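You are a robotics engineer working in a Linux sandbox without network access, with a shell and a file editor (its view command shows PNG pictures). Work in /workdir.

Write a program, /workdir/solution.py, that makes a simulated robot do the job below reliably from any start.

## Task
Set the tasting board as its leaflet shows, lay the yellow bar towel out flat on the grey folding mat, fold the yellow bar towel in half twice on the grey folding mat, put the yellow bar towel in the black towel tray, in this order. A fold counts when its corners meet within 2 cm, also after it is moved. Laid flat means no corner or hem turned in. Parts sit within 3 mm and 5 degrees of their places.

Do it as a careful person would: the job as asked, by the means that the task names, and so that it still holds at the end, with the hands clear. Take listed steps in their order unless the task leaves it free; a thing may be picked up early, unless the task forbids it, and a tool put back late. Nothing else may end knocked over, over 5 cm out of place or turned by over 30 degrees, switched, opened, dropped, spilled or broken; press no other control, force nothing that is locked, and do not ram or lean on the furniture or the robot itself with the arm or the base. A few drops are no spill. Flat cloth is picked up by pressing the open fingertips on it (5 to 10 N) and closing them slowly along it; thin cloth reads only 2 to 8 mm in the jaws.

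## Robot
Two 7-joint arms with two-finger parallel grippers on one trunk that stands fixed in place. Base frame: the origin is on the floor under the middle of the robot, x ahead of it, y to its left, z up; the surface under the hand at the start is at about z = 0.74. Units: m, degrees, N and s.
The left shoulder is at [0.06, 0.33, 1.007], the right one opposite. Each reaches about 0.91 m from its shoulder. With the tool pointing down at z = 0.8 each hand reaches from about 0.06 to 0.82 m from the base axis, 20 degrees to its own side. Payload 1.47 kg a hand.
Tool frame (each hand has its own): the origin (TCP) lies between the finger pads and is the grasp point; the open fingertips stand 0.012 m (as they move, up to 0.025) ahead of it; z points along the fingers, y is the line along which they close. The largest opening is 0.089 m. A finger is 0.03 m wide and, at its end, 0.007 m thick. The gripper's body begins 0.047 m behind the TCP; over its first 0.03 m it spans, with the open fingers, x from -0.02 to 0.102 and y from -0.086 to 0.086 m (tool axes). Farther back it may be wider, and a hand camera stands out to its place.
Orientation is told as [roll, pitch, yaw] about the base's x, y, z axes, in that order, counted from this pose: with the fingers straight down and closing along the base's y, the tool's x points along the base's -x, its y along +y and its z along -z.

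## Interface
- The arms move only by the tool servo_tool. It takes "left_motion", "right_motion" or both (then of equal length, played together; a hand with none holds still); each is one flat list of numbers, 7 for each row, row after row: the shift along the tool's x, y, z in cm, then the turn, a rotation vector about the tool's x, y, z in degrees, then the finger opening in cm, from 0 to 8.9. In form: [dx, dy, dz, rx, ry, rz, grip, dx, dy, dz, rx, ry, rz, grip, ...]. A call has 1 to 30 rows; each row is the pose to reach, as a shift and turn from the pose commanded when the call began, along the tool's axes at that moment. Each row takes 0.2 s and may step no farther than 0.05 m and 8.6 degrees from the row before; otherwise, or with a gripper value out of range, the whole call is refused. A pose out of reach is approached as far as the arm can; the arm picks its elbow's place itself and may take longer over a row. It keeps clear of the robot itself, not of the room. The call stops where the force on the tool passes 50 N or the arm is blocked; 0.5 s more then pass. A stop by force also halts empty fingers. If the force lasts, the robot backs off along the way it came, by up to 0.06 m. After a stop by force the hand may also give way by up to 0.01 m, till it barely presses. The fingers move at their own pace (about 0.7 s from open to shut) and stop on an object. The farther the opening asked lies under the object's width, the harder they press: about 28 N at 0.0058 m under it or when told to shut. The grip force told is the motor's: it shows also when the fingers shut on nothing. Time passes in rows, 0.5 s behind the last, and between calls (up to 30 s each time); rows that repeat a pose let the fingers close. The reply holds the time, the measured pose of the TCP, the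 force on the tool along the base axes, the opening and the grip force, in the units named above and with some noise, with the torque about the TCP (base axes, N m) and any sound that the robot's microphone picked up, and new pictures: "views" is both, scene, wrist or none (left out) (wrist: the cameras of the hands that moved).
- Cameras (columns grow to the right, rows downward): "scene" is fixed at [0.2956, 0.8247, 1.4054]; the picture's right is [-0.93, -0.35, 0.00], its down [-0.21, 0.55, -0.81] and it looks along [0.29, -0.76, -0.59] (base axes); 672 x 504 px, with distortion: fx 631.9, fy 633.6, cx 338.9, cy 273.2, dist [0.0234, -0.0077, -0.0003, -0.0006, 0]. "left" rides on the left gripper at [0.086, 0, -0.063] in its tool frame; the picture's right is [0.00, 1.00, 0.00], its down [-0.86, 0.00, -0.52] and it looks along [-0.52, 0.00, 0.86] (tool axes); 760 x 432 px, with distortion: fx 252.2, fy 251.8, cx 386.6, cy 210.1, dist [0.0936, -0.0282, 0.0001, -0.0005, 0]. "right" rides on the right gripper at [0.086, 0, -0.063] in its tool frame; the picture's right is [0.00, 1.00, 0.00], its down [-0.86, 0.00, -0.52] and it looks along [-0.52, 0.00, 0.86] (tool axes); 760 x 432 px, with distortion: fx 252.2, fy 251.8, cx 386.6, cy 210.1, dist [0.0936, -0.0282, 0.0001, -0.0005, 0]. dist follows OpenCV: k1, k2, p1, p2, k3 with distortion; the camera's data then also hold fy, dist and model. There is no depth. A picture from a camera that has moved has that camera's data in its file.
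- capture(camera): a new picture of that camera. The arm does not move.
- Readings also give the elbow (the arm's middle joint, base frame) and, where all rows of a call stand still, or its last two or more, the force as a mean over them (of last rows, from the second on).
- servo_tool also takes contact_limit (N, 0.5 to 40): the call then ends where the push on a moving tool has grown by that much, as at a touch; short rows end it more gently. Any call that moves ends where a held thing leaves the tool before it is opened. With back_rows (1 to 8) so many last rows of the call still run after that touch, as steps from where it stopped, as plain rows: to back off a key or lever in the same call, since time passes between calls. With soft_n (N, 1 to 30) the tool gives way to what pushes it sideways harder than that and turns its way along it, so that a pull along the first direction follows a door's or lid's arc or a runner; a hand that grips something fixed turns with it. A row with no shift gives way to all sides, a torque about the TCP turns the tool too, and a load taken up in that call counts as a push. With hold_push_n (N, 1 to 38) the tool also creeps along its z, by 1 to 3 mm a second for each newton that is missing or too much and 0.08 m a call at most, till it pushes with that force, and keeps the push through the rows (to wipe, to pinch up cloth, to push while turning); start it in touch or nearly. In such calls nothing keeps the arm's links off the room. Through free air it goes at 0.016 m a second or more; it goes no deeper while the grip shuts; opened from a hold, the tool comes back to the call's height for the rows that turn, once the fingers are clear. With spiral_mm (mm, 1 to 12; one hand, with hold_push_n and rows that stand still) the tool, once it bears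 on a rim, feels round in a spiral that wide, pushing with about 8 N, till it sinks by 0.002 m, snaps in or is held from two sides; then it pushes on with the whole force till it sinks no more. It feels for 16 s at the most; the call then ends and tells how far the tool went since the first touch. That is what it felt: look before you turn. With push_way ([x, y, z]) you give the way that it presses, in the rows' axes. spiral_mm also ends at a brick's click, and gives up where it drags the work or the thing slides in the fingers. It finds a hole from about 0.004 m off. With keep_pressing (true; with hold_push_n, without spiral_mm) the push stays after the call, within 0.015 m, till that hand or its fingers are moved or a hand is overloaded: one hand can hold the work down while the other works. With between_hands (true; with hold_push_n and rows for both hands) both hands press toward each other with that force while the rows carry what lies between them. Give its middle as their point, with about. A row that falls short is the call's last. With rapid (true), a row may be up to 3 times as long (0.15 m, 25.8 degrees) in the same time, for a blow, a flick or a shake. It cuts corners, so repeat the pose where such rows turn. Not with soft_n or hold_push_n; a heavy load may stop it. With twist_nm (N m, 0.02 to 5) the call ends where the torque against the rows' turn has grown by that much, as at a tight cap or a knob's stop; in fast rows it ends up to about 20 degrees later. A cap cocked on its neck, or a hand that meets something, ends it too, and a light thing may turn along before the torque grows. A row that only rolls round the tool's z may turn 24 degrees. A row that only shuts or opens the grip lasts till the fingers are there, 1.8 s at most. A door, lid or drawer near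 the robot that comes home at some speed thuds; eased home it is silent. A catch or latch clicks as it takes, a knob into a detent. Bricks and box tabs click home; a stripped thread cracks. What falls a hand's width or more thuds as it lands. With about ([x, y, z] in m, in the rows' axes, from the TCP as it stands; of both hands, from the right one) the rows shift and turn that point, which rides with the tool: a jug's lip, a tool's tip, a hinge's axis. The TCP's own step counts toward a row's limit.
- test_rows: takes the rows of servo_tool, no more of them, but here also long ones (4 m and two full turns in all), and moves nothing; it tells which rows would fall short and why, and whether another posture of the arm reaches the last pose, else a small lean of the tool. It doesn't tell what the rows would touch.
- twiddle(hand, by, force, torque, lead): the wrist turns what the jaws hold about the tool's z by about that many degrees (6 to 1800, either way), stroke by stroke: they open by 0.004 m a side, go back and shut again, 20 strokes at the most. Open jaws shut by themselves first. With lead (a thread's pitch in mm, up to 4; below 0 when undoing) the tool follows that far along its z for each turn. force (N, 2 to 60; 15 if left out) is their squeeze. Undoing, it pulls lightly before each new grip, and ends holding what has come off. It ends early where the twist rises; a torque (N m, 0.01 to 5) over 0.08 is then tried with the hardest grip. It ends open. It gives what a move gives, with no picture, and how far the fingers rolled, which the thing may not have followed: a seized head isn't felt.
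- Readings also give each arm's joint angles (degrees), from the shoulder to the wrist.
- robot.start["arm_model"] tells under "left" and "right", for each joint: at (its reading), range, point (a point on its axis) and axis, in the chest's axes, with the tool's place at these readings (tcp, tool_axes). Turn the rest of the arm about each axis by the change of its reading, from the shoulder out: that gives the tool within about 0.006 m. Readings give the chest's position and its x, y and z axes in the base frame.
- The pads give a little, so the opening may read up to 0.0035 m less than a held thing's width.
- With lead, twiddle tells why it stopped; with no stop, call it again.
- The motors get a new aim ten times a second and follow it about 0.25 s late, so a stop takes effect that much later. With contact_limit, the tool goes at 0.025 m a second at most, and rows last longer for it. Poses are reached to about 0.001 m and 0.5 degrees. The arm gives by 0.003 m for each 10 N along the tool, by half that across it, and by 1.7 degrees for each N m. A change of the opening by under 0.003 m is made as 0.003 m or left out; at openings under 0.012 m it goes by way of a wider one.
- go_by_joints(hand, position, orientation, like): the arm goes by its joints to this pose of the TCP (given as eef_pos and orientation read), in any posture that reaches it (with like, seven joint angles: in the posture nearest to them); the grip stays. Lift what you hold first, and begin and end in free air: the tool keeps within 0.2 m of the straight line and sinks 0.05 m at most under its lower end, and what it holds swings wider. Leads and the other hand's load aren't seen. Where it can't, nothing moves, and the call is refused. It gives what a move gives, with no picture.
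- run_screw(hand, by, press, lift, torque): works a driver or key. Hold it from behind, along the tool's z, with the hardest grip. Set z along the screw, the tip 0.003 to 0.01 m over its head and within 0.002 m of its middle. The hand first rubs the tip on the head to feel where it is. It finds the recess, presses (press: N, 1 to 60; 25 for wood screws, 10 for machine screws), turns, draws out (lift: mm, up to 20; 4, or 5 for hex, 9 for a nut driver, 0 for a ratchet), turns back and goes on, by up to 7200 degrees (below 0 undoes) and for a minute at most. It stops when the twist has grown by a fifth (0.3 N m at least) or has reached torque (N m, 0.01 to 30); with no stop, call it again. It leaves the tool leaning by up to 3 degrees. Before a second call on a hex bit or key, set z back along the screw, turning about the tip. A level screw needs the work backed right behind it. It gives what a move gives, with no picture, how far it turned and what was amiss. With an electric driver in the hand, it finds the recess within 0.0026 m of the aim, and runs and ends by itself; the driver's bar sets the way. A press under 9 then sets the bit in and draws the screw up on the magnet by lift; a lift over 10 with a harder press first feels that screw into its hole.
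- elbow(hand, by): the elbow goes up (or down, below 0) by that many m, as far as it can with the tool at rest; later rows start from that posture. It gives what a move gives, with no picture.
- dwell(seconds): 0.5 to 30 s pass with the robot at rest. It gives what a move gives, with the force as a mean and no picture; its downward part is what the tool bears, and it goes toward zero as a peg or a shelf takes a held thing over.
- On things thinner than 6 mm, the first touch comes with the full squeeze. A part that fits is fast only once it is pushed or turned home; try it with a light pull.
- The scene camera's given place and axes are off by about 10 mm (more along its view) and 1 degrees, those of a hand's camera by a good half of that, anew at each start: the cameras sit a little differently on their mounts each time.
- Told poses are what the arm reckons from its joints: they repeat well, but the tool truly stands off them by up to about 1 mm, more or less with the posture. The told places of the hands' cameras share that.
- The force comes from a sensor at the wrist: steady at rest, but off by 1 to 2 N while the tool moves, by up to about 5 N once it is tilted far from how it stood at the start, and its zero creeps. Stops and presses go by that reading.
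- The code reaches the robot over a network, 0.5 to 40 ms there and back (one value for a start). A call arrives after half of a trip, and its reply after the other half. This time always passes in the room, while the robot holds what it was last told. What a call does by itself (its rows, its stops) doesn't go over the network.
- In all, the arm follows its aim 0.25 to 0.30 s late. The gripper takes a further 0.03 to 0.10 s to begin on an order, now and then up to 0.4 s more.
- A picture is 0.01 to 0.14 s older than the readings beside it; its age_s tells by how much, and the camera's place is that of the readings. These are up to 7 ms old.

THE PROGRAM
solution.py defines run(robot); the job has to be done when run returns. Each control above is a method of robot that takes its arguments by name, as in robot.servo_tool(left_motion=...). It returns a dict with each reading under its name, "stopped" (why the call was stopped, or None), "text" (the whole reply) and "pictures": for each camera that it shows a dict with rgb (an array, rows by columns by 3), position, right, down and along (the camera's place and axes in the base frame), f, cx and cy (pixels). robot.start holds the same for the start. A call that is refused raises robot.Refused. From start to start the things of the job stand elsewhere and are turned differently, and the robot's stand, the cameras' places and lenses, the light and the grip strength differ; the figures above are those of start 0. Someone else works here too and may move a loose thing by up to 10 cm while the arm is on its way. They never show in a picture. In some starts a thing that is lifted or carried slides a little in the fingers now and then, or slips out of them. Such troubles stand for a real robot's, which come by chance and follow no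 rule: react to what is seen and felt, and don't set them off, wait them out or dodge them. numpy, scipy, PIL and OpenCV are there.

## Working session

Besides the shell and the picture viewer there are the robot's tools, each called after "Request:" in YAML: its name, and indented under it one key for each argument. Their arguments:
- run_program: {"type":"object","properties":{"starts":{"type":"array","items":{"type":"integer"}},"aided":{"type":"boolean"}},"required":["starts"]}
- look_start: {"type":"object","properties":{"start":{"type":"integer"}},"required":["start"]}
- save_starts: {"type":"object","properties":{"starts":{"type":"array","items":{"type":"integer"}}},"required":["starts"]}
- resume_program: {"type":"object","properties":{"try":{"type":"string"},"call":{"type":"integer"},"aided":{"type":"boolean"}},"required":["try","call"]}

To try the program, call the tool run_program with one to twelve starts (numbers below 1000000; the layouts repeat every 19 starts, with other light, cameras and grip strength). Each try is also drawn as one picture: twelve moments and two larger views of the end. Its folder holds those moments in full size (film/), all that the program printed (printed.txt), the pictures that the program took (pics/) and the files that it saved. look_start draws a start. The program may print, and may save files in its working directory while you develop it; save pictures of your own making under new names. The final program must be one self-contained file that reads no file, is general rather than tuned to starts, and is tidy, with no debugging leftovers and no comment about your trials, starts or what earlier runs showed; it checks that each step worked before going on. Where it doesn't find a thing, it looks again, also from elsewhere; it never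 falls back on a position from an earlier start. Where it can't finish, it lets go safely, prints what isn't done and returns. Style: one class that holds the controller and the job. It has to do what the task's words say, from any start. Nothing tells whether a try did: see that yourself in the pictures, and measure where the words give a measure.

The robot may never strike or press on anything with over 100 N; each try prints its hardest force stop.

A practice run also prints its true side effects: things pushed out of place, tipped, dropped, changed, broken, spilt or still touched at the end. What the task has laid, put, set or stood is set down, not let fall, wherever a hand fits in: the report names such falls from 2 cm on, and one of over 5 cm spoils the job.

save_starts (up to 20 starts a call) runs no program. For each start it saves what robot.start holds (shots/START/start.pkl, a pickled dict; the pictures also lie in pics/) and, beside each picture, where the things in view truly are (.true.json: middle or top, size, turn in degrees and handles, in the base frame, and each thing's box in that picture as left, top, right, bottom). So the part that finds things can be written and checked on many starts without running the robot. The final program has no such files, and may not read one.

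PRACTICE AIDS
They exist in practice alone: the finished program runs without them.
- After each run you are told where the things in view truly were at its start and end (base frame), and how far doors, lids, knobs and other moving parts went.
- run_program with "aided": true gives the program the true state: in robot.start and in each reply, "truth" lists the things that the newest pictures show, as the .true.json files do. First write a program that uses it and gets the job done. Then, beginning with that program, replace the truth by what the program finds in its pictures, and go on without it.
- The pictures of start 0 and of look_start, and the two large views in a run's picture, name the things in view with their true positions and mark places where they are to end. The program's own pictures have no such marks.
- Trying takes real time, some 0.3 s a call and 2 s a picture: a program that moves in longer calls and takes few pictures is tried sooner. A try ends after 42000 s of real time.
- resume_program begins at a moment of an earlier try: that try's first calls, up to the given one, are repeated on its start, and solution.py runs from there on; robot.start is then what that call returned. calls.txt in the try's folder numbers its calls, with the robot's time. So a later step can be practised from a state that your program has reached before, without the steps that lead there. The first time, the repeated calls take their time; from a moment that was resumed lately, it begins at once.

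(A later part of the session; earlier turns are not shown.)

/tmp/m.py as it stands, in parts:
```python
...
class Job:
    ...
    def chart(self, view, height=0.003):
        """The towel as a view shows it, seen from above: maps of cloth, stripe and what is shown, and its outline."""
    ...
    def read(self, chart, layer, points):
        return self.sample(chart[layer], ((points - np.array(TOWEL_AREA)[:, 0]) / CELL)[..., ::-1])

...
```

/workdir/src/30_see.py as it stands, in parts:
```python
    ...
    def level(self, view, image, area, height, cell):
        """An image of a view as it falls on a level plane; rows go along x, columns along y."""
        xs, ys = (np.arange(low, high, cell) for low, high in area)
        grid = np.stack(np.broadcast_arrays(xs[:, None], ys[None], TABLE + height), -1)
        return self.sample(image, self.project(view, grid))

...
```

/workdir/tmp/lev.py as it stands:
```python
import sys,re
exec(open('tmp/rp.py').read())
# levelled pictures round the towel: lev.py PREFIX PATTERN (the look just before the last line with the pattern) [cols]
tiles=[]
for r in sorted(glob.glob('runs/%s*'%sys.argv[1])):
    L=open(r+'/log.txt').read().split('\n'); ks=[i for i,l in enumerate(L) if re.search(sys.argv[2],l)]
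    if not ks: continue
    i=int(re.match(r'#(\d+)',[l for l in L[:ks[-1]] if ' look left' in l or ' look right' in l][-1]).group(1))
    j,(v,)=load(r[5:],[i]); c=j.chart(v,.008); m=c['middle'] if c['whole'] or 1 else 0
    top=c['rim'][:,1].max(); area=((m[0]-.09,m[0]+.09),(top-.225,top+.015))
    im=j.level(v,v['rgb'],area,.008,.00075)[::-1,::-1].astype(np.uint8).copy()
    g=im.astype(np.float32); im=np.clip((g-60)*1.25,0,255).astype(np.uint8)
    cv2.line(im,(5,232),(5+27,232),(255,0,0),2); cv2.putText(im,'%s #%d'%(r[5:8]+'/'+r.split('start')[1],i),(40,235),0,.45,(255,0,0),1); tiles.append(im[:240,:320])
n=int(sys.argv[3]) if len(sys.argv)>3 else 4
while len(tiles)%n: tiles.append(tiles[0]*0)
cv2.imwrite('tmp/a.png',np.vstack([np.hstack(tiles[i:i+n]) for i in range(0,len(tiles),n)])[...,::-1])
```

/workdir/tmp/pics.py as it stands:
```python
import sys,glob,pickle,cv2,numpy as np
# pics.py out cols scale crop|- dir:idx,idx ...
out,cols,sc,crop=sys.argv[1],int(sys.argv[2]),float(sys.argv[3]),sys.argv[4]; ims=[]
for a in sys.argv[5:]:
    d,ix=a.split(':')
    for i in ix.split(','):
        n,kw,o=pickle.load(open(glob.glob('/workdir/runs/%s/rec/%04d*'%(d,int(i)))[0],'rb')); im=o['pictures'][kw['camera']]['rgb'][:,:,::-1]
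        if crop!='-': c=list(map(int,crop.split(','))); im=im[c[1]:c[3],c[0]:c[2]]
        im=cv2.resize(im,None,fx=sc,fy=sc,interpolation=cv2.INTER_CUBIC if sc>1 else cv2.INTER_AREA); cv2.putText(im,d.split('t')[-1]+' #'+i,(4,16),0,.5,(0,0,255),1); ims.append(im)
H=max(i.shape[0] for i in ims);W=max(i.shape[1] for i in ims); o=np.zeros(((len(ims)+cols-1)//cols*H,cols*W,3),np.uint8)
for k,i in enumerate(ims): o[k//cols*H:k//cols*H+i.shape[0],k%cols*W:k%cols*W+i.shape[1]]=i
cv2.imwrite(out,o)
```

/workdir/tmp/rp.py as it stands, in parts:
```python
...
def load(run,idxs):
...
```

View /workdir/tmp/a.png

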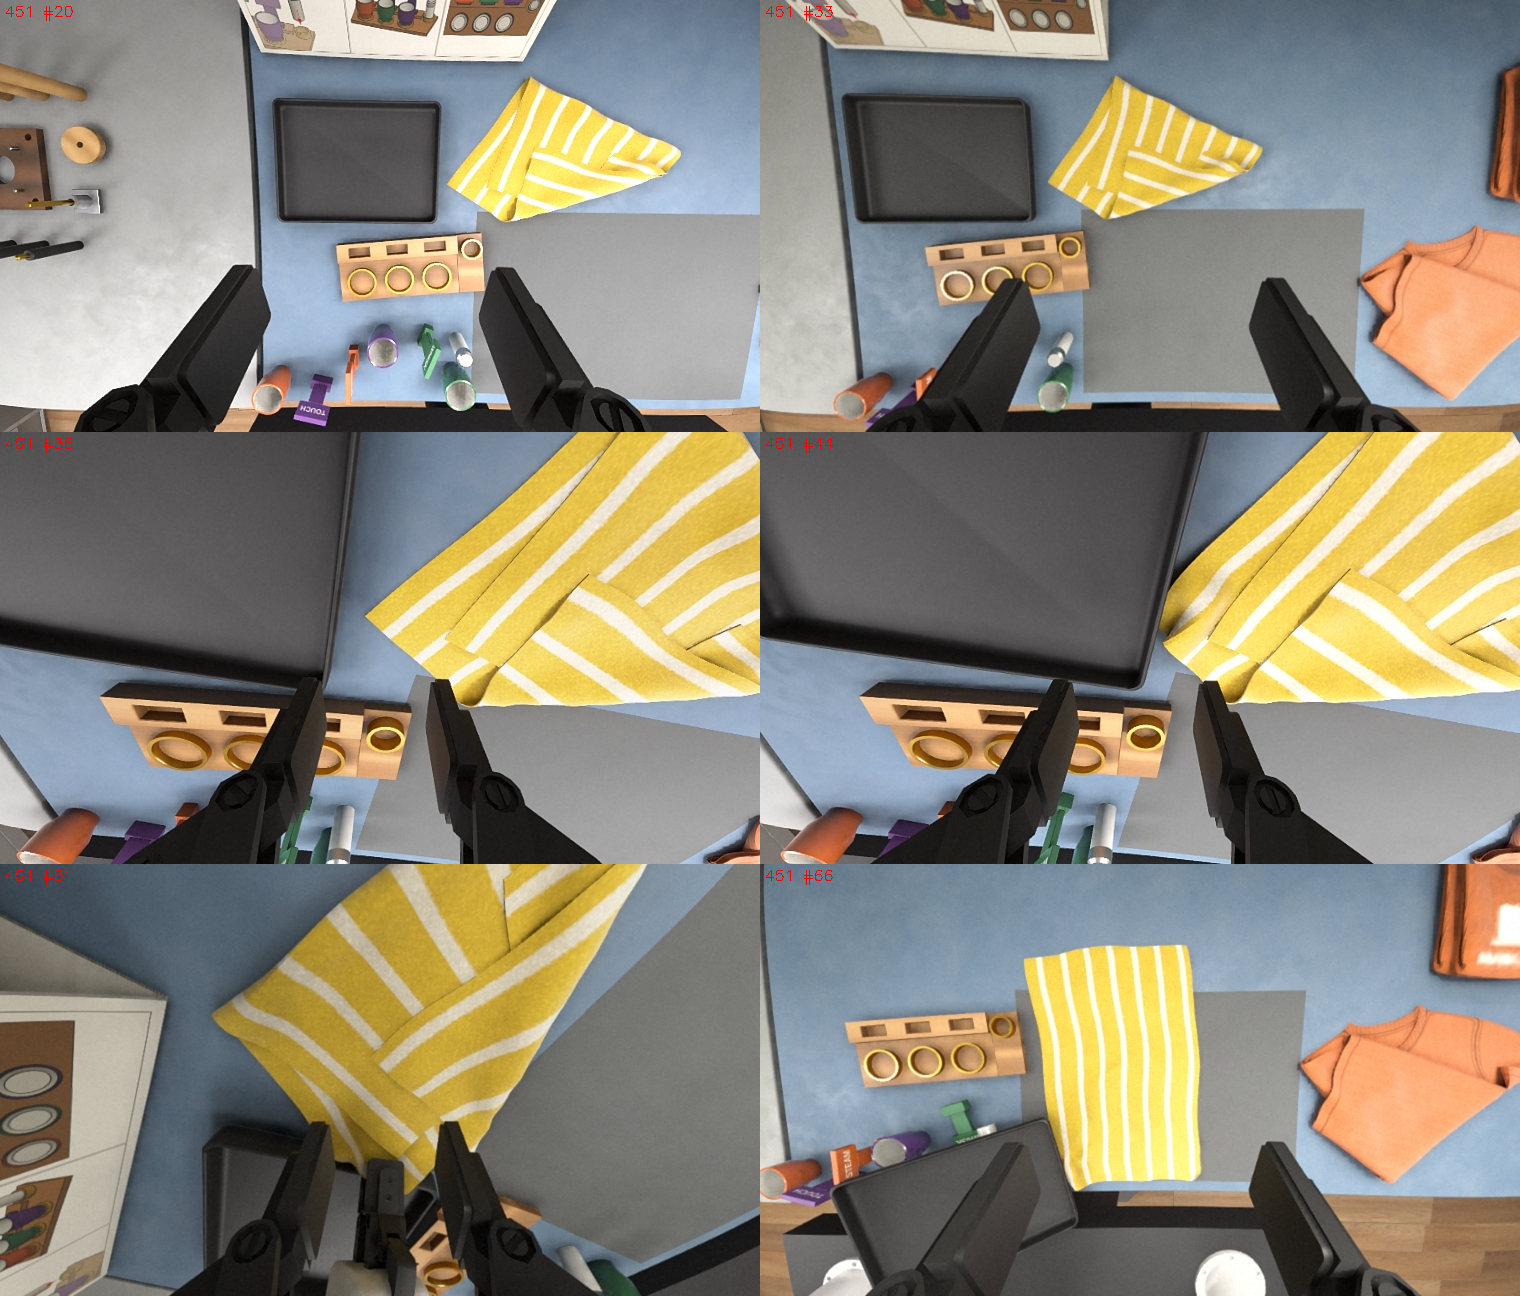

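```bash
cd /workdir && grep -v '^ *$' runs/146_start457/log.txt | cut -c1-170 | grep -v ' pair \| corners ' | sed -n '14,110p'
```

```text
#30 look left [[646,89,741],[708,-55,743],[695,-186,744],[640,23,742]] top 765 open 0.44 d 156 216 66 131 279 103
#32 look left [[646,89,741],[708,-55,743],[695,-186,744],[640,23,742]] top 765 open 0.44 d 156 216 66 131 279 103
#34 look right [[646,89,741],[708,-55,743],[695,-186,744],[640,23,742]] top 765 open 0.44 d 156 216 66 131 279 103
#36 look right [[646,89,741],[708,-55,743],[695,-186,744],[640,23,742]] top 765 open 0.44 d 156 216 66 131 279 103
#39 look right [[646,89,741],[708,-55,743],[695,-186,744],[640,23,742]] top 765 open 0.44 d 156 216 66 131 279 103
#41 look right [[646,89,741],[708,-55,743],[695,-186,744],[640,23,742]] top 765 open 0.44 d 156 216 66 131 279 103
  t90 calibrate 0.868 [-2.501  9.275 -2.248 -4.532 -4.528 12.044]
#43 look right [[646,89,741],[708,-55,743],[695,-186,744],[640,23,742]] top 765 open 0.44 d 156 216 66 131 279 103
#45 look right [[646,89,741],[708,-55,743],[695,-186,744],[640,23,742]] top 765 open 0.44 d 156 216 66 131 279 103
  t97 flat? blunt [ 0.197 -0.787  1.18  44.918] misfit [ -59.397 -133.633    1.841 -271.744   10.273]
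#49 look left [[646,89,741],[708,-55,743],[695,-186,744],[640,23,742]] top 765 open 0.44 d 156 216 66 131 279 103
  t107 corner left [0.646 0.088] [array([0.647, 0.089])]
  t115 gather [2.1]
#56 look right [[648,60,757],[709,-55,743],[695,-186,744],[643,23,751]] top 766 open 0.43 d 130 215 37 131 250 102
  t122 corner right [ 0.708 -0.054] [array([ 0.709, -0.052])]
  t129 gather [3.3]
  t143 taut 0.242 1.3
#74 look right [[258,-35,741],[272,-289,760],[661,-302,741],[666,-36,753]] top 760 open 0.99 d 255 266 408 389 483 468
  t160 flat? blunt [ 3.448 -0.103  3.448  4.138] misfit [ 135.995 -140.503  127.227 -147.505   13.679]
#77 look right [[258,-35,741],[272,-289,760],[661,-302,741],[666,-36,753]] top 760 open 0.99 d 255 266 408 389 483 468
  t164 corner right [ 0.262 -0.032] [array([ 0.259, -0.033])]
  t172 gather [2.1]
#84 look left [[274,-60,762],[267,-286,760],[656,-297,741],[658,-30,753]] top 774 open 0.98 d 226 267 385 389 450 467
  t179 corner left [ 0.658 -0.033] [array([ 0.657, -0.027])]
  t186 gather [2.4]
  t199 taut 0.38 1.15
#100 look right [[282,-419,744],[535,-417,760],[565,-23,741],[303,-16,753]] top 760 open 0.99 d 253 262 403 395 486 463
  t215 flat? blunt [2.042 2.042 6.277 3.453] misfit [ -2.168  -6.52  -32.54   -8.9    24.796]
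#112 look right [[279,-420,745],[543,-430,750],[565,-23,741],[303,-16,753]] top 753 open 0.99 d 264 262 404 407 489 478
  t242 flat? blunt [ 2.039  2.039  0.625 -6.338] misfit [  -1.783    1.473   30.714 -144.366   24.935]
#115 look right [[279,-420,745],[543,-430,750],[565,-23,741],[303,-16,753]] top 753 open 0.99 d 264 262 404 407 489 478
  t247 corner right [ 0.544 -0.434] [array([ 0.54 , -0.432])]
  t254 gather [2.4]
#122 look left [[284,-426,747],[521,-401,768],[567,-28,741],[304,-22,752]] top 776 open 0.98 d 239 263 404 376 488 437
  t260 corner left [ 0.565 -0.023] [array([ 0.568, -0.029])]
  t268 gather [2.4]
  t278 taut 0.374 1.05
#137 look right [[555,-426,742],[293,-410,750],[292,-11,750],[559,-15,741]] top 750 open 1.0 d 262 267 411 399 491 476
  t294 flat? blunt [2.728 4.142 3.439 6.97 ] misfit [ 1.016 -0.892 -1.011 -5.07  11.84 ]
#156 look right [[556,-427,742],[287,-416,747],[292,-11,750],[560,-15,741]] top 750 open 1.0 d 269 268 412 405 492 485
  t340 flat? blunt [2.728 2.728 2.728 2.728] misfit [ 1.035  0.442  2.868 -5.542  9.353]
#158 look left [[556,-427,742],[287,-416,747],[292,-11,750],[560,-15,741]] top 750 open 1.0 d 269 268 412 405 492 485
#159 look right [[556,-427,742],[287,-416,747],[292,-11,750],[560,-15,741]] top 750 open 1.0 d 269 268 412 405 492 485
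  t345 middles {'left': array([0.425, 0.001]), 'right': array([ 0.422, -0.414])}
  t356 gather [2.4, 2.4]
#171 look right [[484,-437,748],[484,-428,741],[486,-15,741],[492,-24,742]] top 756 open 0.51 d 11 10 413 413 422 404
  t378 FOLD [-4.293  8.769 -2.836 11.782  7.051]
#174 look left [[484,-437,748],[484,-428,741],[486,-15,741],[492,-24,742]] top 756 open 0.51 d 11 10 413 413 422 404
  t386 mishap the towel is not where it was
#178 look right [[484,-437,748],[484,-428,741],[486,-15,741],[492,-24,742]] top 756 open 0.51 d 11 10 413 413 422 404
  t397 FOLD [ -5.678 209.147  -3.236 213.69   12.233]
#181 look left [[484,-437,748],[484,-428,741],[486,-15,741],[492,-24,742]] top 756 open 0.51 d 11 10 413 413 422 404
  t405 mishap the towel is not where it was
#185 look right [[484,-437,748],[484,-428,741],[486,-15,741],[492,-24,742]] top 756 open 0.51 d 11 10 413 413 422 404
  t415 FOLD [ -5.928 208.86   -3.235 213.69   12.756]
#188 look left [[484,-437,748],[484,-428,741],[486,-15,741],[492,-24,742]] top 756 open 0.51 d 11 10 413 413 422 404
  t424 mishap the towel is not where it was
#192 look right [[484,-437,748],[484,-428,741],[486,-15,741],[492,-24,742]] top 756 open 0.51 d 11 10 413 413 422 404
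  t434 FOLD [ -5.678 209.146  -3.6   212.848  13.144]
#194 look right [[484,-437,748],[484,-428,741],[486,-15,741],[492,-24,742]] top 756 open 0.51 d 11 10 413 413 422 404
  t436 flat? blunt [-0.101  5.556  2.728 -1.515] misfit [-135.748   11.219 -139.012   13.362    7.171]
#197 look right [[484,-437,748],[484,-428,741],[486,-15,741],[492,-24,742]] top 756 open 0.51 d 11 10 413 413 422 404
  t441 corner right [ 0.484 -0.44 ] [array([ 0.484, -0.438])]
  t449 gather [2.1]
#204 look left [[464,-409,764],[485,-429,741],[487,-22,741],[492,-30,742]] top 771 open 0.52 d 37 9 380 407 388 399
  t455 corner left [ 0.489 -0.017] [array([ 0.489, -0.024])]
  t462 gather [3.3]
  t473 taut 0.374 1.65
#218 look right [[279,-410,762],[504,-360,741],[308,-29,760],[294,-22,755]] top 771 open 0.57 d 231 16 388 385 382 398
#220 look right [[279,-410,762],[504,-360,741],[308,-29,760],[294,-22,755]] top 771 open 0.57 d 231 16 388 385 382 398
  t490 flat? blunt [12.627 -2.929  6.971  0.607] misfit [-157.632  -35.205  -34.683   -3.606   -4.324]
#223 look left [[279,-410,762],[504,-360,741],[308,-29,760],[294,-22,755]] top 771 open 0.57 d 231 16 388 385 382 398
  t497 corner left [0.404 0.001] [array([ 0.399, -0.001])]
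  t504 gather [3.3]
#230 look right [[279,-411,761],[504,-360,742],[306,-38,758],[296,-27,755]] top 779 open 0.56 d 231 15 384 378 373 392
  t510 corner right [ 0.506 -0.358] [array([ 0.505, -0.361])]
  t517 gather [2.7]
  t534 taut 0.39 1.05
#252 look right [[548,-364,741],[289,-406,753],[328,-29,741],[420,29,741]] top 767 open 0.84 d 262 108 413 379 400 454
  t554 flat? blunt [ 3.029  9.984  0.815 -1.341] misfit [-105.009   -5.515    1.694    1.78     4.002]
#256 look left [[548,-364,741],[289,-406,753],[328,-29,741],[420,29,741]] top 767 open 0.84 d 262 108 413 379 400 454
  t564 corner left [ 0.262 -0.014] [array([ 0.27 , -0.001])]
  t572 gather [3.9]
#263 look right [[548,-363,741],[289,-406,753],[337,-33,741],[420,30,741]] top 779 open 0.83 d 262 104 413 376 391 455
  t576 corner right [ 0.381 -0.395] []
  t584 mishap a corner of the towel is missed
#271 look right [[548,-363,741],[289,-406,753],[344,-33,741],[420,29,741]] top 767 open 0.83 d 262 98 412 377 387 454
  t593 flat? blunt [11.069 11.369  0.816 -1.1  ] misfit [-119.429   -6.716    1.708   -4.888   12.169]
#275 look left [[548,-363,741],[289,-406,753],[344,-33,741],[420,29,741]] top 767 open 0.83 d 262 98 412 377 387 454
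  t604 corner left [ 0.301 -0.04 ] [array([ 0.315, -0.043]), array([ 0.293, -0.032])]
  t611 gather [0.0]
#283 look left [[546,-357,741],[288,-405,753],[339,-27,741],[423,27,741]] top 761 open 0.84 d 262 99 403 381 389 452
  t617 corner left [ 0.301 -0.04 ] []
  t617 mishap a corner of the towel is missed
#287 look right [[546,-357,741],[288,-405,753],[339,-27,741],[423,27,741]] top 761 open 0.84 d 262 99 403 381 389 452
#289 look right [[546,-357,741],[288,-405,753],[339,-27,741],[423,27,741]] top 761 open 0.84 d 262 99 403 381 389 452
  t630 flat? blunt [ 4.185 16.077  0.815  6.643] misfit [-110.492  -11.804   -4.974    4.181   24.099]
```

View /workdir/runs/146_start457/film.png

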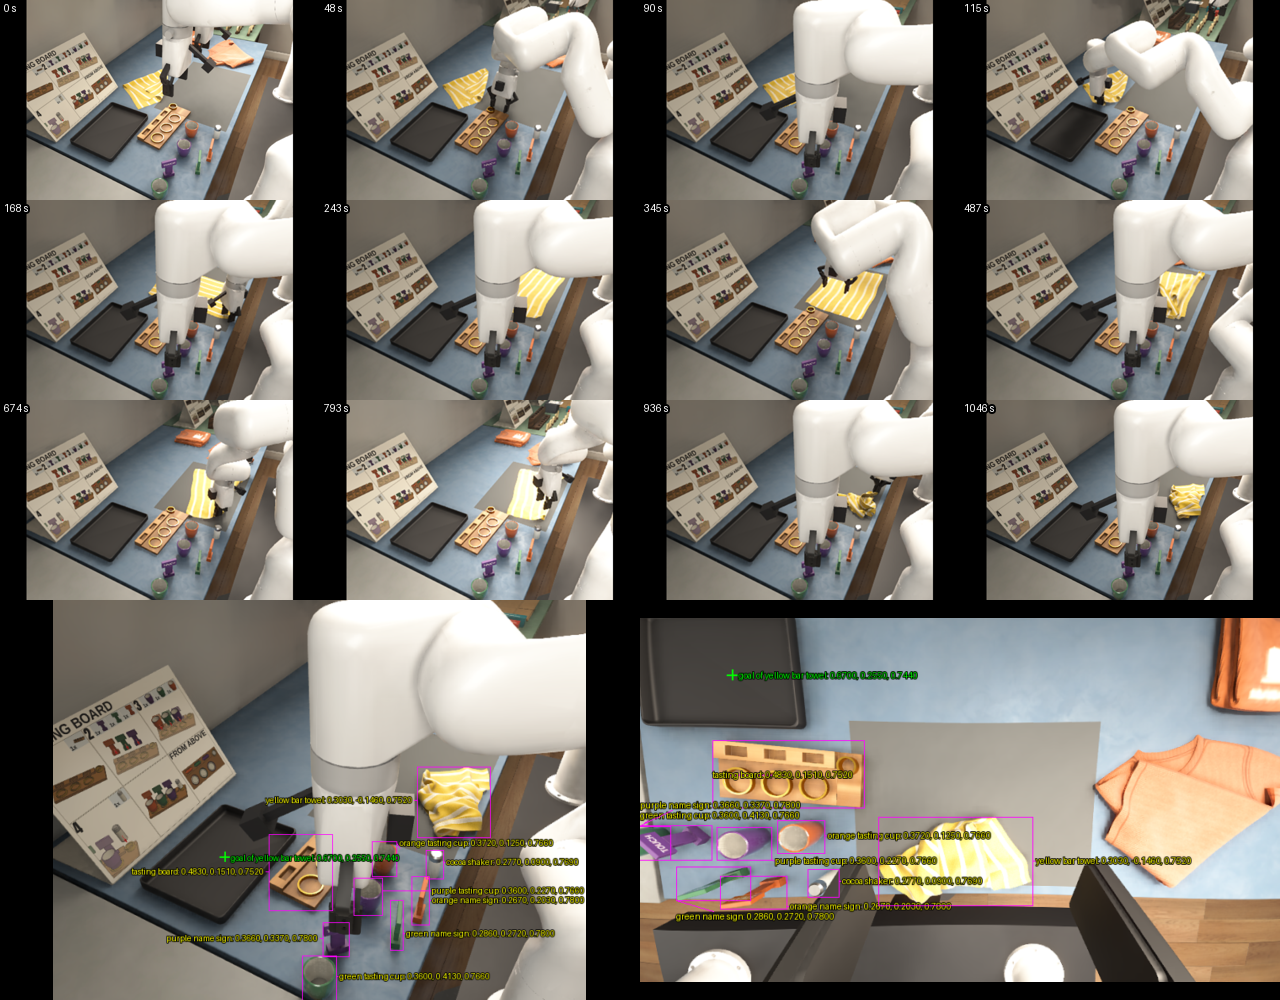

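```bash
cd /workdir && python tmp/pics.py tmp/a.png 2 1 - 146_start457:112,158,171,174; cat tmp/rp.py; cat src/30_see.py | head -90
```

```text
import pickle,glob,numpy as np
np.set_printoptions(precision=3,suppress=True,linewidth=200)
src=''.join(open(f).read() for f in sorted(glob.glob('/workdir/src/*.py')))
g={}; exec(src,g); globals().update(g); Job.note=lambda s,*a:print(*a)
class R: pass
def load(run,idxs):
    d='/workdir/runs/'+run; r=R(); r.start=pickle.load(open(glob.glob(d+'/rec/0000*')[0],'rb'))[2]; j=Job(r); views=[]
    j.__dict__.update(pickle.load(open(d+'/rec/state_%04d.pkl'%idxs[-1],'rb')))
    for i in idxs:
        k=i
        while not any(w in glob.glob(d+'/rec/%04d*'%k)[0] for w in('servo','joints','elbow','start.')): k-=1
        j.reading=pickle.load(open(glob.glob(d+'/rec/%04d*'%k)[0],'rb'))[2]
        n,kw,o=pickle.load(open(glob.glob(d+'/rec/%04d*'%i)[0],'rb')); v=j.view(o['pictures'][kw['camera']],kw['camera']); v['truth']=o.get('truth'); views.append(v)
    return j,views
    # ------------------------------------------------------------------ pictures

    def look(self, camera):
        return self.view(self.robot.capture(camera=camera)['pictures'][camera], camera)

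    def view(self, picture, camera):
        """A picture with its camera's data, colour maps and the hand that took it."""
        view = dict(picture, camera=camera, tool=self.tool(camera), width=self.width(camera))
        view['axes'] = np.array([picture['right'], picture['down'], picture['along']])
        view['image'] = cv2.GaussianBlur(picture['rgb'].astype(np.float32), (0, 0), 0.7)
        hue, sat, value = cv2.split(cv2.cvtColor(view['image'] / 255, cv2.COLOR_RGB2HSV))
        hue -= 8 * ramp(value, 0.92, 1) * (hue < 36)    # Glare turns orange toward yellow.
        for name, (middle, spread, least) in HUES.items():
            view[name] = ramp(abs(wrap(hue - middle)), 1.5 * spread, spread) * ramp(sat, least / 2, least)
        view['white'] = ramp(sat, 0.24, 0.12) * ramp(value, 0.2, 0.35)
        weakest = view['image'].min(2)
        view['pale'] = view['white'] * ramp(weakest / np.percentile(weakest, 99.8), 0.4, 0.9)
        red, _, blue = cv2.split(view['image'])
        cool = (blue - red) / (blue + red + 30)
        view['blue'] = ramp(cool - np.percentile(cool, 90), -0.11, -0.05)
        view['dark'] = ramp(value / np.percentile(value, 70), 0.9, 0.4)
        slopes = [cv2.Sobel(view['image'], -1, *way) for way in ((1, 0), (0, 1))]
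        view['edge'] = ramp(norm(np.dstack(slopes), axis=2) / 8, 3, 15)
        view['free'] = ~self.shadow(view, [(self.fingers(view['width']), view['tool'])])
        return view

    @staticmethod
    def fingers(width):
        tip = tip_length(width)
        return {'solids': [np.array([(x, side * (width / 2 + y), tip - back)
                                     for back, thick in ((0, 0.007), (0.04, 0.02), (0.075, 0.04))
                                     for x in (-0.015, 0.015) for y in (0, thick)]) for side in (1, -1)]}

    def project(self, view, points, mount=None):
        """Pixels of points of the base frame; mount is the camera's offset from its told place."""
        mount = self.mount[view['camera']] if mount is None else mount
        seen = (np.asarray(points) - view['position']) @ view['axes'].T - mount[3:]
        seen = seen @ cv2.Rodrigues(mount[:3])[0]
        depth = np.maximum(seen[..., 2], 1e-3)
        x, y = seen[..., 0] / depth, seen[..., 1] / depth
        k1, k2, p1, p2, _ = view['dist']
        r2 = np.minimum(x * x + y * y, 3.2)
        gain = 1 + k1 * r2 + k2 * r2 * r2
        return np.stack([view['f'] * (x * gain + 2 * p1 * x * y + p2 * (r2 + 2 * x * x)) + view['cx'],
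                         view['fy'] * (y * gain + p1 * (r2 + 2 * y * y) + 2 * p2 * x * y) + view['cy']], -1)

    @staticmethod
    def sample(image, pixels):
        pixels = np.atleast_2d(pixels).astype(np.float32)
        flat = pixels.ndim == 2
        values = cv2.remap(image.astype(np.float32, copy=False), pixels[None] if flat else pixels,
                           None, cv2.INTER_LINEAR)
        return values[0] if flat else values

    def shadow(self, view, things, margin=3):
        """Mask of the pixels that the given (shape, pose) pairs cover."""
        mask = np.zeros(view['rgb'].shape[:2], np.uint8)
        for shape, pose in things:
            for solid in shape['solids']:
                pixels = np.clip(self.project(view, carry(pose, solid)), -5000, 5000)
                cv2.fillConvexPoly(mask, cv2.convexHull(pixels.round().astype(np.int32)), 1)
        return cv2.dilate(mask, np.ones((2 * margin + 1,) * 2, np.uint8)) > 0

    def outline(self, view, shape, pose):
        """Short pieces (start, end; own frame) of the edges that a shape shows in a view."""
        def pieces(line):
            counts = np.ceil(norm(np.diff(line, axis=0), axis=1) / shape['step'] + 1e-9).astype(int)
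            marks = np.r_[0, np.cumsum(counts)]
            cuts = np.stack([np.interp(np.arange(marks[-1] + 1), marks, column) for column in line.T], 1)
            return np.stack([cuts[:-1], cuts[1:]], 1)

        def outside(edges, covers):
            for j in covers:
                corners = pixels[j][hulls[j]]
                sides = np.roll(corners, -1, 0) - corners
                offsets = self.project(view, carry(pose, edges.mean(1)))[:, None] - corners
                beyond = offsets[..., 0] * sides[:, 1] - offsets[..., 1] * sides[:, 0]
                edges = edges[(beyond > 0.3 * norm(sides, axis=1)).any(1)]
            return edges

        solids = shape['solids']
        pixels = [self.project(view, carry(pose, solid)).astype(np.float32) for solid in solids]
        hulls = [cv2.convexHull(corners, returnPoints=False).ravel() for corners in pixels]
        every = range(len(solids))
        return np.concatenate(
            [outside(pieces(line), [j for j in every if solids[j][0, 2] >= line[0, 2]]) for line in shape['lines']]
            + [outside(pieces(solids[i][np.r_[hulls[i], hulls[i][0]]]), [j for j in every if j != i]) for i in every])

    def match(self, view, edges, free, reach, slide):
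        """For each piece of edge the nearest edge in the picture: its pixel, normal and weight."""
```

View /workdir/tmp/a.png

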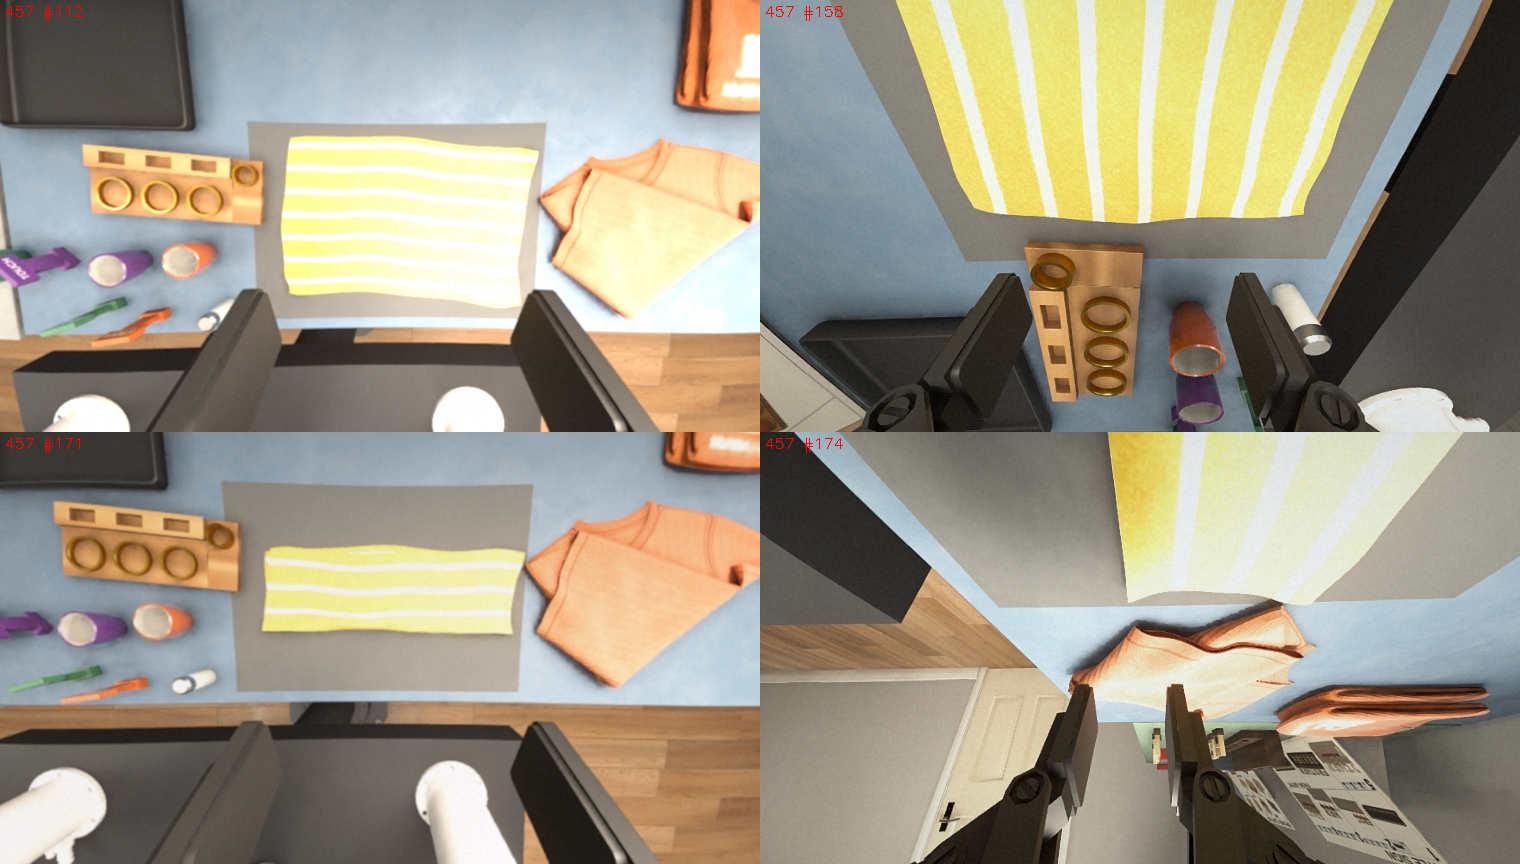

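```bash
cd /workdir && ls tmp | tr '\n' ' '; nproc; free -g | head -2; du -sh runs; cat > tmp/g1.py <<'E'
exec(open('tmp/rp.py').read())
ims=[]
for i in (112,174,171):
    j,(v,)=load('146_start457',[i]); im=v['image']
    print(i,np.percentile(im.reshape(-1,3),[90,99,99.8],axis=0).round())
    if i==112: print(im[222,290:530:20].round()); print(im[235,290:530:20].round()); print('shirt',im[200:300:20,640].round())
    if i==174: print(im[150,360:570:15].round()); print(im[30,360:690:20].round());print('shirt',im[200:260:10,480].round())
    c=j.chart(v); lev=j.level(v,im,TOWEL_AREA,.003,CELL).astype(np.uint8)
    a=lev.copy(); a[c['cloth']&~ndimage.binary_erosion(c['cloth'])]=(255,0,0); ims.append(a[::-1,::-1,::-1])
cv2.imwrite('tmp/a.png',np.hstack(ims)); print(ims[0].shape,TOWEL_AREA,CELL)
E
python tmp/g1.py
```

```text
60_old.py 70_straddle.py G.pkl a.png after.py args b.png b.py bl.sh board_share.py c1.py c2.py c3.py c4.py calls.py ch.py cl.py d15.pkl ds.py e.py e1.py e2.py e3.py e4.py e5.py ed.py ev.sh g1.py g2.py g3.py g4.py g5.py j.py j1.py jt.py l.sh last.sh lay.py ld.py leaf.py lev.py lev2.py lg.sh lint.py m.sh m0.png m1.png m2.png mk.sh mont.py mv.py o.png pics.py reg.py rp.py scene_tray.py sh.sh show.py ss.py st.py st2.py st3.py t1.py t10.py t11.py t12.py t2.py t3.py t4.py t5.py t6.py t7.py t8.py t9.py tab.py tag.py tl.sh tops.py tr.py trail.py ts.sh v.sh v1.py x.sh zc.py 2
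               total        used        free      shared  buff/cache   available
Mem:               3           0           3           0           0           3
12G	runs
112 [[255. 254. 239.]
 [255. 255. 255.]
 [255. 255. 255.]]
[[254. 254. 148.]
 [254. 253. 147.]
 [254. 253. 161.]
 [255. 255. 167.]
 [254. 254. 181.]
 [255. 254. 195.]
 [255. 255. 226.]
 [254. 254. 253.]
 [255. 255. 255.]
 [255. 255. 255.]
 [254. 255. 245.]
 [255. 254. 235.]]
[[255. 255. 242.]
 [255. 255. 235.]
 [255. 255. 232.]
 [254. 255. 251.]
 [255. 255. 254.]
 [255. 255. 245.]
 [255. 255. 215.]
 [254. 255. 223.]
 [255. 254. 221.]
 [254. 254. 224.]
 [255. 255. 235.]
 [254. 253. 241.]]
shirt [[254. 240. 185.]
 [254. 254. 206.]
 [255. 254. 203.]
 [254. 255. 209.]
 [255. 255. 206.]]
174 [[230. 229. 214.]
 [237. 238. 236.]
 [239. 240. 239.]]
[[168. 160. 147.]
 [238. 241. 210.]
 [235. 237. 218.]
 [235. 238. 219.]
 [237. 240. 242.]
 [234. 238. 218.]
 [235. 239. 219.]
 [235. 238. 224.]
 [234. 237. 237.]
 [234. 238. 222.]
 [235. 239. 221.]
 [233. 237. 225.]
 [234. 237. 237.]
 [234. 237. 220.]]
[[217. 183.  64.]
 [230. 206.  89.]
 [227. 213. 106.]
 [228. 230. 184.]
 [226. 230. 224.]
 [226. 230. 162.]
 [227. 228. 180.]
 [226. 229. 188.]
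 [225. 228. 230.]
 [225. 228. 199.]
 [223. 227. 198.]
 [224. 227. 197.]
 [223. 226. 202.]
 [224. 226. 228.]
 [223. 227. 200.]
 [219. 222. 197.]
 [177. 171. 150.]]
shirt [[237. 192. 144.]
 [193. 136. 106.]
 [235. 230. 206.]
 [234. 228. 201.]
 [234. 224. 191.]
 [235. 229. 204.]]Traceback (most recent call last):
  File "/workdir/tmp/g1.py", line 9, in <module>
    a=lev.copy(); a[c['cloth']&~ndimage.binary_erosion(c['cloth'])]=(255,0,0); ims.append(a[::-1,::-1,::-1])
                    ~^^^^^^^^^
TypeError: 'NoneType' object is not subscriptable
```

View /workdir/tmp/a.png

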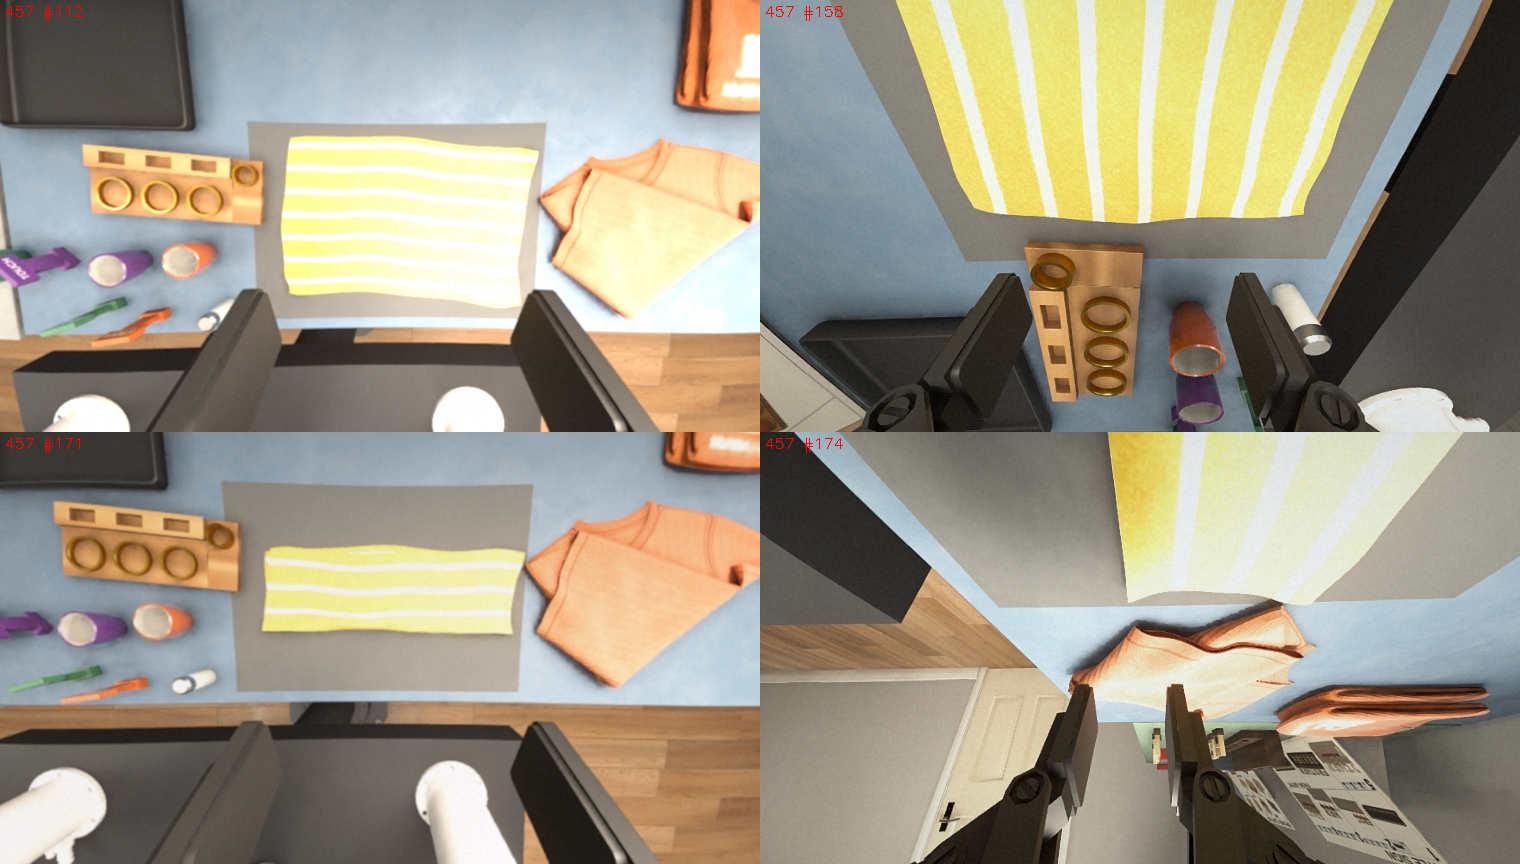

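```bash
cd /workdir && for s in 450 453 456 459 448 454 449 452 455 458; do echo $s V$((s%3)); grep ' S ' runs/146_start$s/log.txt | cut -c1-125; done; python tmp/lev.py 146 ' hems ' 5; cp tmp/a.png tmp/b.png; python tmp/lev.py 146 LEV 5; python -c "
import cv2,numpy as np
a,b=cv2.imread('tmp/a.png'),cv2.imread('tmp/b.png'); print(a.shape,b.shape); cv2.imwrite('tmp/a.png',np.vstack([b,a]))"; sed -n '/^def hang2/,$p' dev/x.py; cat src/00_head.py | sed -n '1,200p'
```

```text
450 V0
#158 S folded [484 -46 752] al [ 4 -4 -1 -1] lat [ 0  3 -2 -1] z [25 14  6  1] max 24 w 88.9 88.4 F [-0.4 -0.5  0.3] tray [0,
#180 S end [732 405 750] al [10  3 -5 -8] lat [ 0  8 -4 -5] z [17 11  6  5] max 22 w 88.9 88.4 F [-0.8  0.6  0.4] tray [0.67,
453 V0
#165 S folded [485 -93 747] al [ 3 -2 -2  0] lat [ 0  6 -2 -2] z [13  8  7  1] max 12 w 88.8 88.8 F [ 0.2 -0.6  0.4] tray [0,
#187 S end [739 344 747] al [ 7 -4 -3 -2] lat [-3 -1  0  4] z [ 5 12  6  5] max 13 w 88.8 88.8 F [ 0.4 -0.7  0.2] tray [0.67,
456 V0
#165 S folded [ 488 -140  743] al [ 3  5 -4 -3] lat [-3  1  2  1] z [6 1 4 2] max 9 w 88.8 88.8 F [-0.2  0.2 -0.1] tray [0, 0
#190 S end [788 300 747] al [11 -4 -3 -4] lat [-4  5  1 -1] z [7 6 9 5] max 17 w 88.8 88.8 F [ 0.1  0.2 -0.1] tray [0.72, 0.2
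459 V0
#163 S folded [486 -90 746] al [ 6 -1 -3 -4] lat [ 0  1 -1 -1] z [10  9  3  1] max 13 w 88.8 88.8 F [-0.2  0.2 -0.9] tray [0,
#185 S end [735 350 746] al [ 13   3  -6 -12] lat [-6  2  1  4] z [ 5 10  5  5] max 26 w 88.8 88.8 F [-0.7  1.  -1.3] tray [0
448 V1
#164 S folded [481 -92 745] al [11  0 -4 -6] lat [ 4 10 -6 -6] z [10  8  2  1] max 21 w 88.8 88.8 F [-0.1  0.2  0.1] tray [0,
#186 S end [741 343 746] al [ 17   5  -9 -13] lat [ 6  4 -5 -4] z [5 9 5 5] max 31 w 88.4 88.8 F [0.2 0.4 0.2] tray [0.67, 0.
454 V1
#165 S folded [486 -89 748] al [ 9  1 -5 -5] lat [ 1  2 -1 -3] z [15 14  3  1] max 20 w 88.8 88.4 F [-0.2 -0.4  0.7] tray [0,
#187 S end [739 347 746] al [ 16   5  -9 -12] lat [ 0 -1  0  0] z [5 9 6 5] max 27 w 88.8 88.4 F [-0.3 -0.4  0.3] tray [0.67,
449 V2
#156 S folded [485 -43 752] al [ 7  1 -5 -3] lat [ 0  7 -3 -4] z [22 12  7  6] max 19 w 88.8 88.8 F [ 0.  -0.5 -0.1] tray [0,
#178 S end [682 396 746] al [11  5 -7 -8] lat [ 0  4 -4 -1] z [5 9 6 5] max 19 w 88.8 88.8 F [ 0.1 -0.3 -0.4] tray [0.62, 0.3
452 V2
#196 S folded [488 -62 750] al [ 8  3 -7 -4] lat [ 2  5 -3 -3] z [22 12  4  1] max 24 w 88.8 88.8 F [-0.1 -0.3 -0.6] tray [0,
#218 S end [687 392 746] al [ 15   4  -8 -10] lat [ 3  5 -5 -2] z [5 5 7 5] max 25 w 88.8 88.8 F [ 0.3 -0.7 -0.6] tray [0.62,
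455 V2
#174 S folded [487   8 746] al [10  2 -8 -6] lat [ 2  1 -1 -3] z [15  6  3  1] max 21 w 88.3 88.8 F [ 0.2 -0.3 -0.3] tray [0,
#197 S end [739 445 746] al [12  5 -8 -9] lat [-1 -1  0  2] z [5 8 6 5] max 21 w 88.8 88.8 F [ 0.3 -0.2 -0.3] tray [0.67, 0.3
458 V2
#156 S folded [ 489 -103  743] al [ 13   6 -10  -9] lat [ 4  1 -2 -2] z [8 1 3 1] max 24 w 88.8 88.4 F [-0.6  0.9  0.2] tray 
#178 S end [742 361 746] al [ 16   7 -10 -13] lat [ 5 -1 -2 -2] z [5 5 7 5] max 29 w 88.8 88.4 F [-0.8  0.8  0.2] tray [0.67,
(480, 1600, 3) (480, 1600, 3)
def hang2(corner,along,across,up,swing,twist,slant):
    cos,sin=unit(swing); short=corner['short']-twist; square=short+90*np.sign(wrap(corner['long']-short))
    return clasping(beside(corner,along,across,up),vec(*sin*unit(square),-cos),vec(*unit(short),0),slant)
def variant2(knots,draw_slant=28):
    "knots: along, across, up, swing, twist, slant; the last one is the pose that lets go"
    global SLANT
    SLANT=draw_slant
    def lay_end(self, corner):
        poses=[hang2(corner,*k) for k in knots]; down=poses[-1]
        self.sweep({RIGHT: poses[:-1]},pace=0.015, rest=2)
        if not self.sweep({RIGHT: [down]}, pace=0.008, rest=2):
            raise Mishap('the towel has slipped out')
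        self.look(RIGHT)
        out, way = vec(*-unit(corner['long']), 0), matrix(down)[:3, 1]
        way *= np.sign(way @ out)
        stroke = (0, 0), (0.013, 0.01), (0.02, 0.02), (0.02, 0.03), (0.02, 0.04), (0.02, 0.05)
        self.play({RIGHT: [(down + (*out * shift - way * width / 2, 0, 0, 0), width) for width, shift in stroke]})
        self.go(RIGHT, self.shifted(RIGHT, 0.02 * out[:2], 0.08), pace=0.015)
        self.go(RIGHT, self.shifted(RIGHT, up=0.1))
        self.untangle(RIGHT, -180)
    Job.lay_end=lay_end
def second():
    chart=j.see_towel(vec(FOLD_X + 0.07, j.towel_place()[1]),.006)
    chart=j.fold(j.fold_across,chart,(BREADTH/2,LENGTH),(BREADTH/2,LENGTH/2)); S('folded',90); return chart
"""Set the tasting board, then lay out, fold and stow the bar towel."""
import contextlib
import itertools

import cv2
import numpy as np
from numpy.linalg import norm
from scipy import ndimage
from scipy.spatial.transform import Rotation

LEFT, RIGHT = 'left', 'right'
HANDS = (LEFT, RIGHT)
SIDE = {LEFT: 1, RIGHT: -1}
SHOULDER = {hand: np.array([0.06, 0.33 * SIDE[hand]]) for hand in HANDS}
TABLE = 0.74
OPEN = 0.089
REACH = 0.705   # How far from its shoulder a hand works on the table.
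PLAY = 0.017    # How much wider than a part the fingers open to pass it.


Mishap = RuntimeError


def vec(*values):
    return np.array(values, float)


def unit(heading):
    return vec(np.cos(np.radians(heading)), np.sin(np.radians(heading)))


def heading(v):
    return float(np.degrees(np.arctan2(v[1], v[0])))


def wrap(angle, period=360):
    return (angle + period / 2) % period - period / 2


def diagonal(corner):
    """The heading from a corner of the towel into the cloth."""
    return corner['long'] + wrap(corner['short'] - corner['long']) / 2


def ramp(x, zero, one):
    return np.clip((x - zero) / (one - zero), 0, 1)


def frame(xy, yaw=0.0, z=TABLE):
    """4 x 4 pose of an upright thing."""
    pose = np.eye(4)
    pose[:3, :3] = Rotation.from_euler('z', yaw, degrees=True).as_matrix()
    pose[:3, 3] = xy[0], xy[1], z
    return pose


def carry(pose, points):
    return np.asarray(points) @ pose[:3, :3].T + pose[:3, 3]


def circle(radius, z, x=0.0, y=0.0):
    turn = np.linspace(0, 2 * np.pi, 33)
    return np.stack([x + radius * np.cos(turn), y + radius * np.sin(turn), np.full(33, z)], 1)


def rectangle(half_x, half_y, z, x=0.0, y=0.0):
    return np.array([(x + i * half_x, y + j * half_y, z)
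                     for i, j in ((1, 1), (-1, 1), (-1, -1), (1, -1), (1, 1))])


def block(half_x, half_y, foot, top, x=0.0, y=0.0):
    return np.vstack([rectangle(half_x, half_y, z, x, y)[:4] for z in (foot, top)])


def lathe(*profile, every=1):
    return np.vstack([circle(radius, z)[:-1:every] for radius, z in profile])


def aim(xy, z, yaw, lean=(0, 0)):
    """A hand's pose: place, turn about the vertical, and the way (degrees) that the fingers lean."""
    return vec(xy[0], xy[1], z, yaw, *lean)


def matrix(pose):
    turn = Rotation.from_rotvec([pose[5], -pose[4], 0], degrees=True) * Rotation.from_euler('z', pose[3], degrees=True)
    tool = np.eye(4)
    tool[:3, :3], tool[:3, 3] = turn.as_matrix() * (-1, 1, -1), pose[:3]
    return tool


def unmatrix(tool, near):
    """The hand's pose for a 4 x 4 tool pose, with the yaw nearest to the given one."""
    lean = unit(heading(tool[:2, 2])) * np.degrees(np.arccos(np.clip(-tool[2, 2], -1, 1)))
    upright = Rotation.from_rotvec([-lean[1], lean[0], 0], degrees=True).apply(-tool[:3, 0])
    return aim(tool[:2, 3], tool[2, 3], near + wrap(heading(upright) - near), lean)


REST = {hand: aim((0.3, 0.45 * SIDE[hand]), 1.05, 200 * SIDE[hand]) for hand in HANDS}


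def easy_yaw(hand, xy):
    """The middle of the wrist's range over this place; it turns 170 degrees to either side."""
    return heading(vec(*xy[:2]) - SHOULDER[hand]) + 180 * SIDE[hand]


def tip_length(width):
    return float(np.interp(width, *FINGERTIP))


def beside(corner, along, across, up):
    """A point by its distances from a corner of the towel: along the long edge, across, and over the table."""
    return vec(*corner['tip'] + along * unit(corner['long']) + across * unit(corner['short']), TABLE + up)


def tipped(point, yaw, lean, width=0):
    """The hand's pose that has the middle between its fingertips at a point."""
    return aim(point, point[2], yaw, lean) - (*matrix(aim((0, 0), 0, yaw, lean))[:3, 2] * tip_length(width), 0, 0, 0)


def clasping(point, inward, fold, slant):
    """The right hand's pose that holds cloth by its faces, given the ways from the hem inward and to the folded edge.

    The fingers come in from the side of the fold, at a slant of so many degrees.
    """
    cos, sin = unit(slant)
    x, z = -cos * fold - sin * inward, cos * inward - sin * fold
    tool = np.eye(4)
    tool[:3] = np.c_[x, np.cross(z, x), z, point - z * tip_length(0)]
    return unmatrix(tool, easy_yaw(RIGHT, point))


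def hanging(corner, along, up, swing):
    """The right hand's pose that holds the hems over the place of an open corner, swung by some degrees toward the cloth.

    As long as the cloth hangs, its middle is under the fingers.
    """
    cos, sin = unit(swing)
    across = np.interp(up, (0.04, 0.12), (CLASP[1], BREADTH / 4))
    square = corner['short'] + 90 * np.sign(wrap(corner['long'] - corner['short']))
    return clasping(beside(corner, along, across, up), vec(*sin * unit(square), -cos), vec(*unit(corner['short']), 0), SLANT)


def stretching(hand, xy):
    """The lean that lets a hand reach a place on the table."""
    out = vec(*xy[:2]) - SHOULDER[hand]
    return unit(heading(out)) * np.interp(norm(out), (0.68, REACH, 0.785, 0.83, 0.865), (0, 3, 20, 32, 44))


def opposite(corner):
    """The other corner at the same end of the folded towel."""
    return {'tip': beside(corner, 0, BREADTH / 2, 0)[:2], 'long': corner['long'], 'short': corner['short'] + 180}
```

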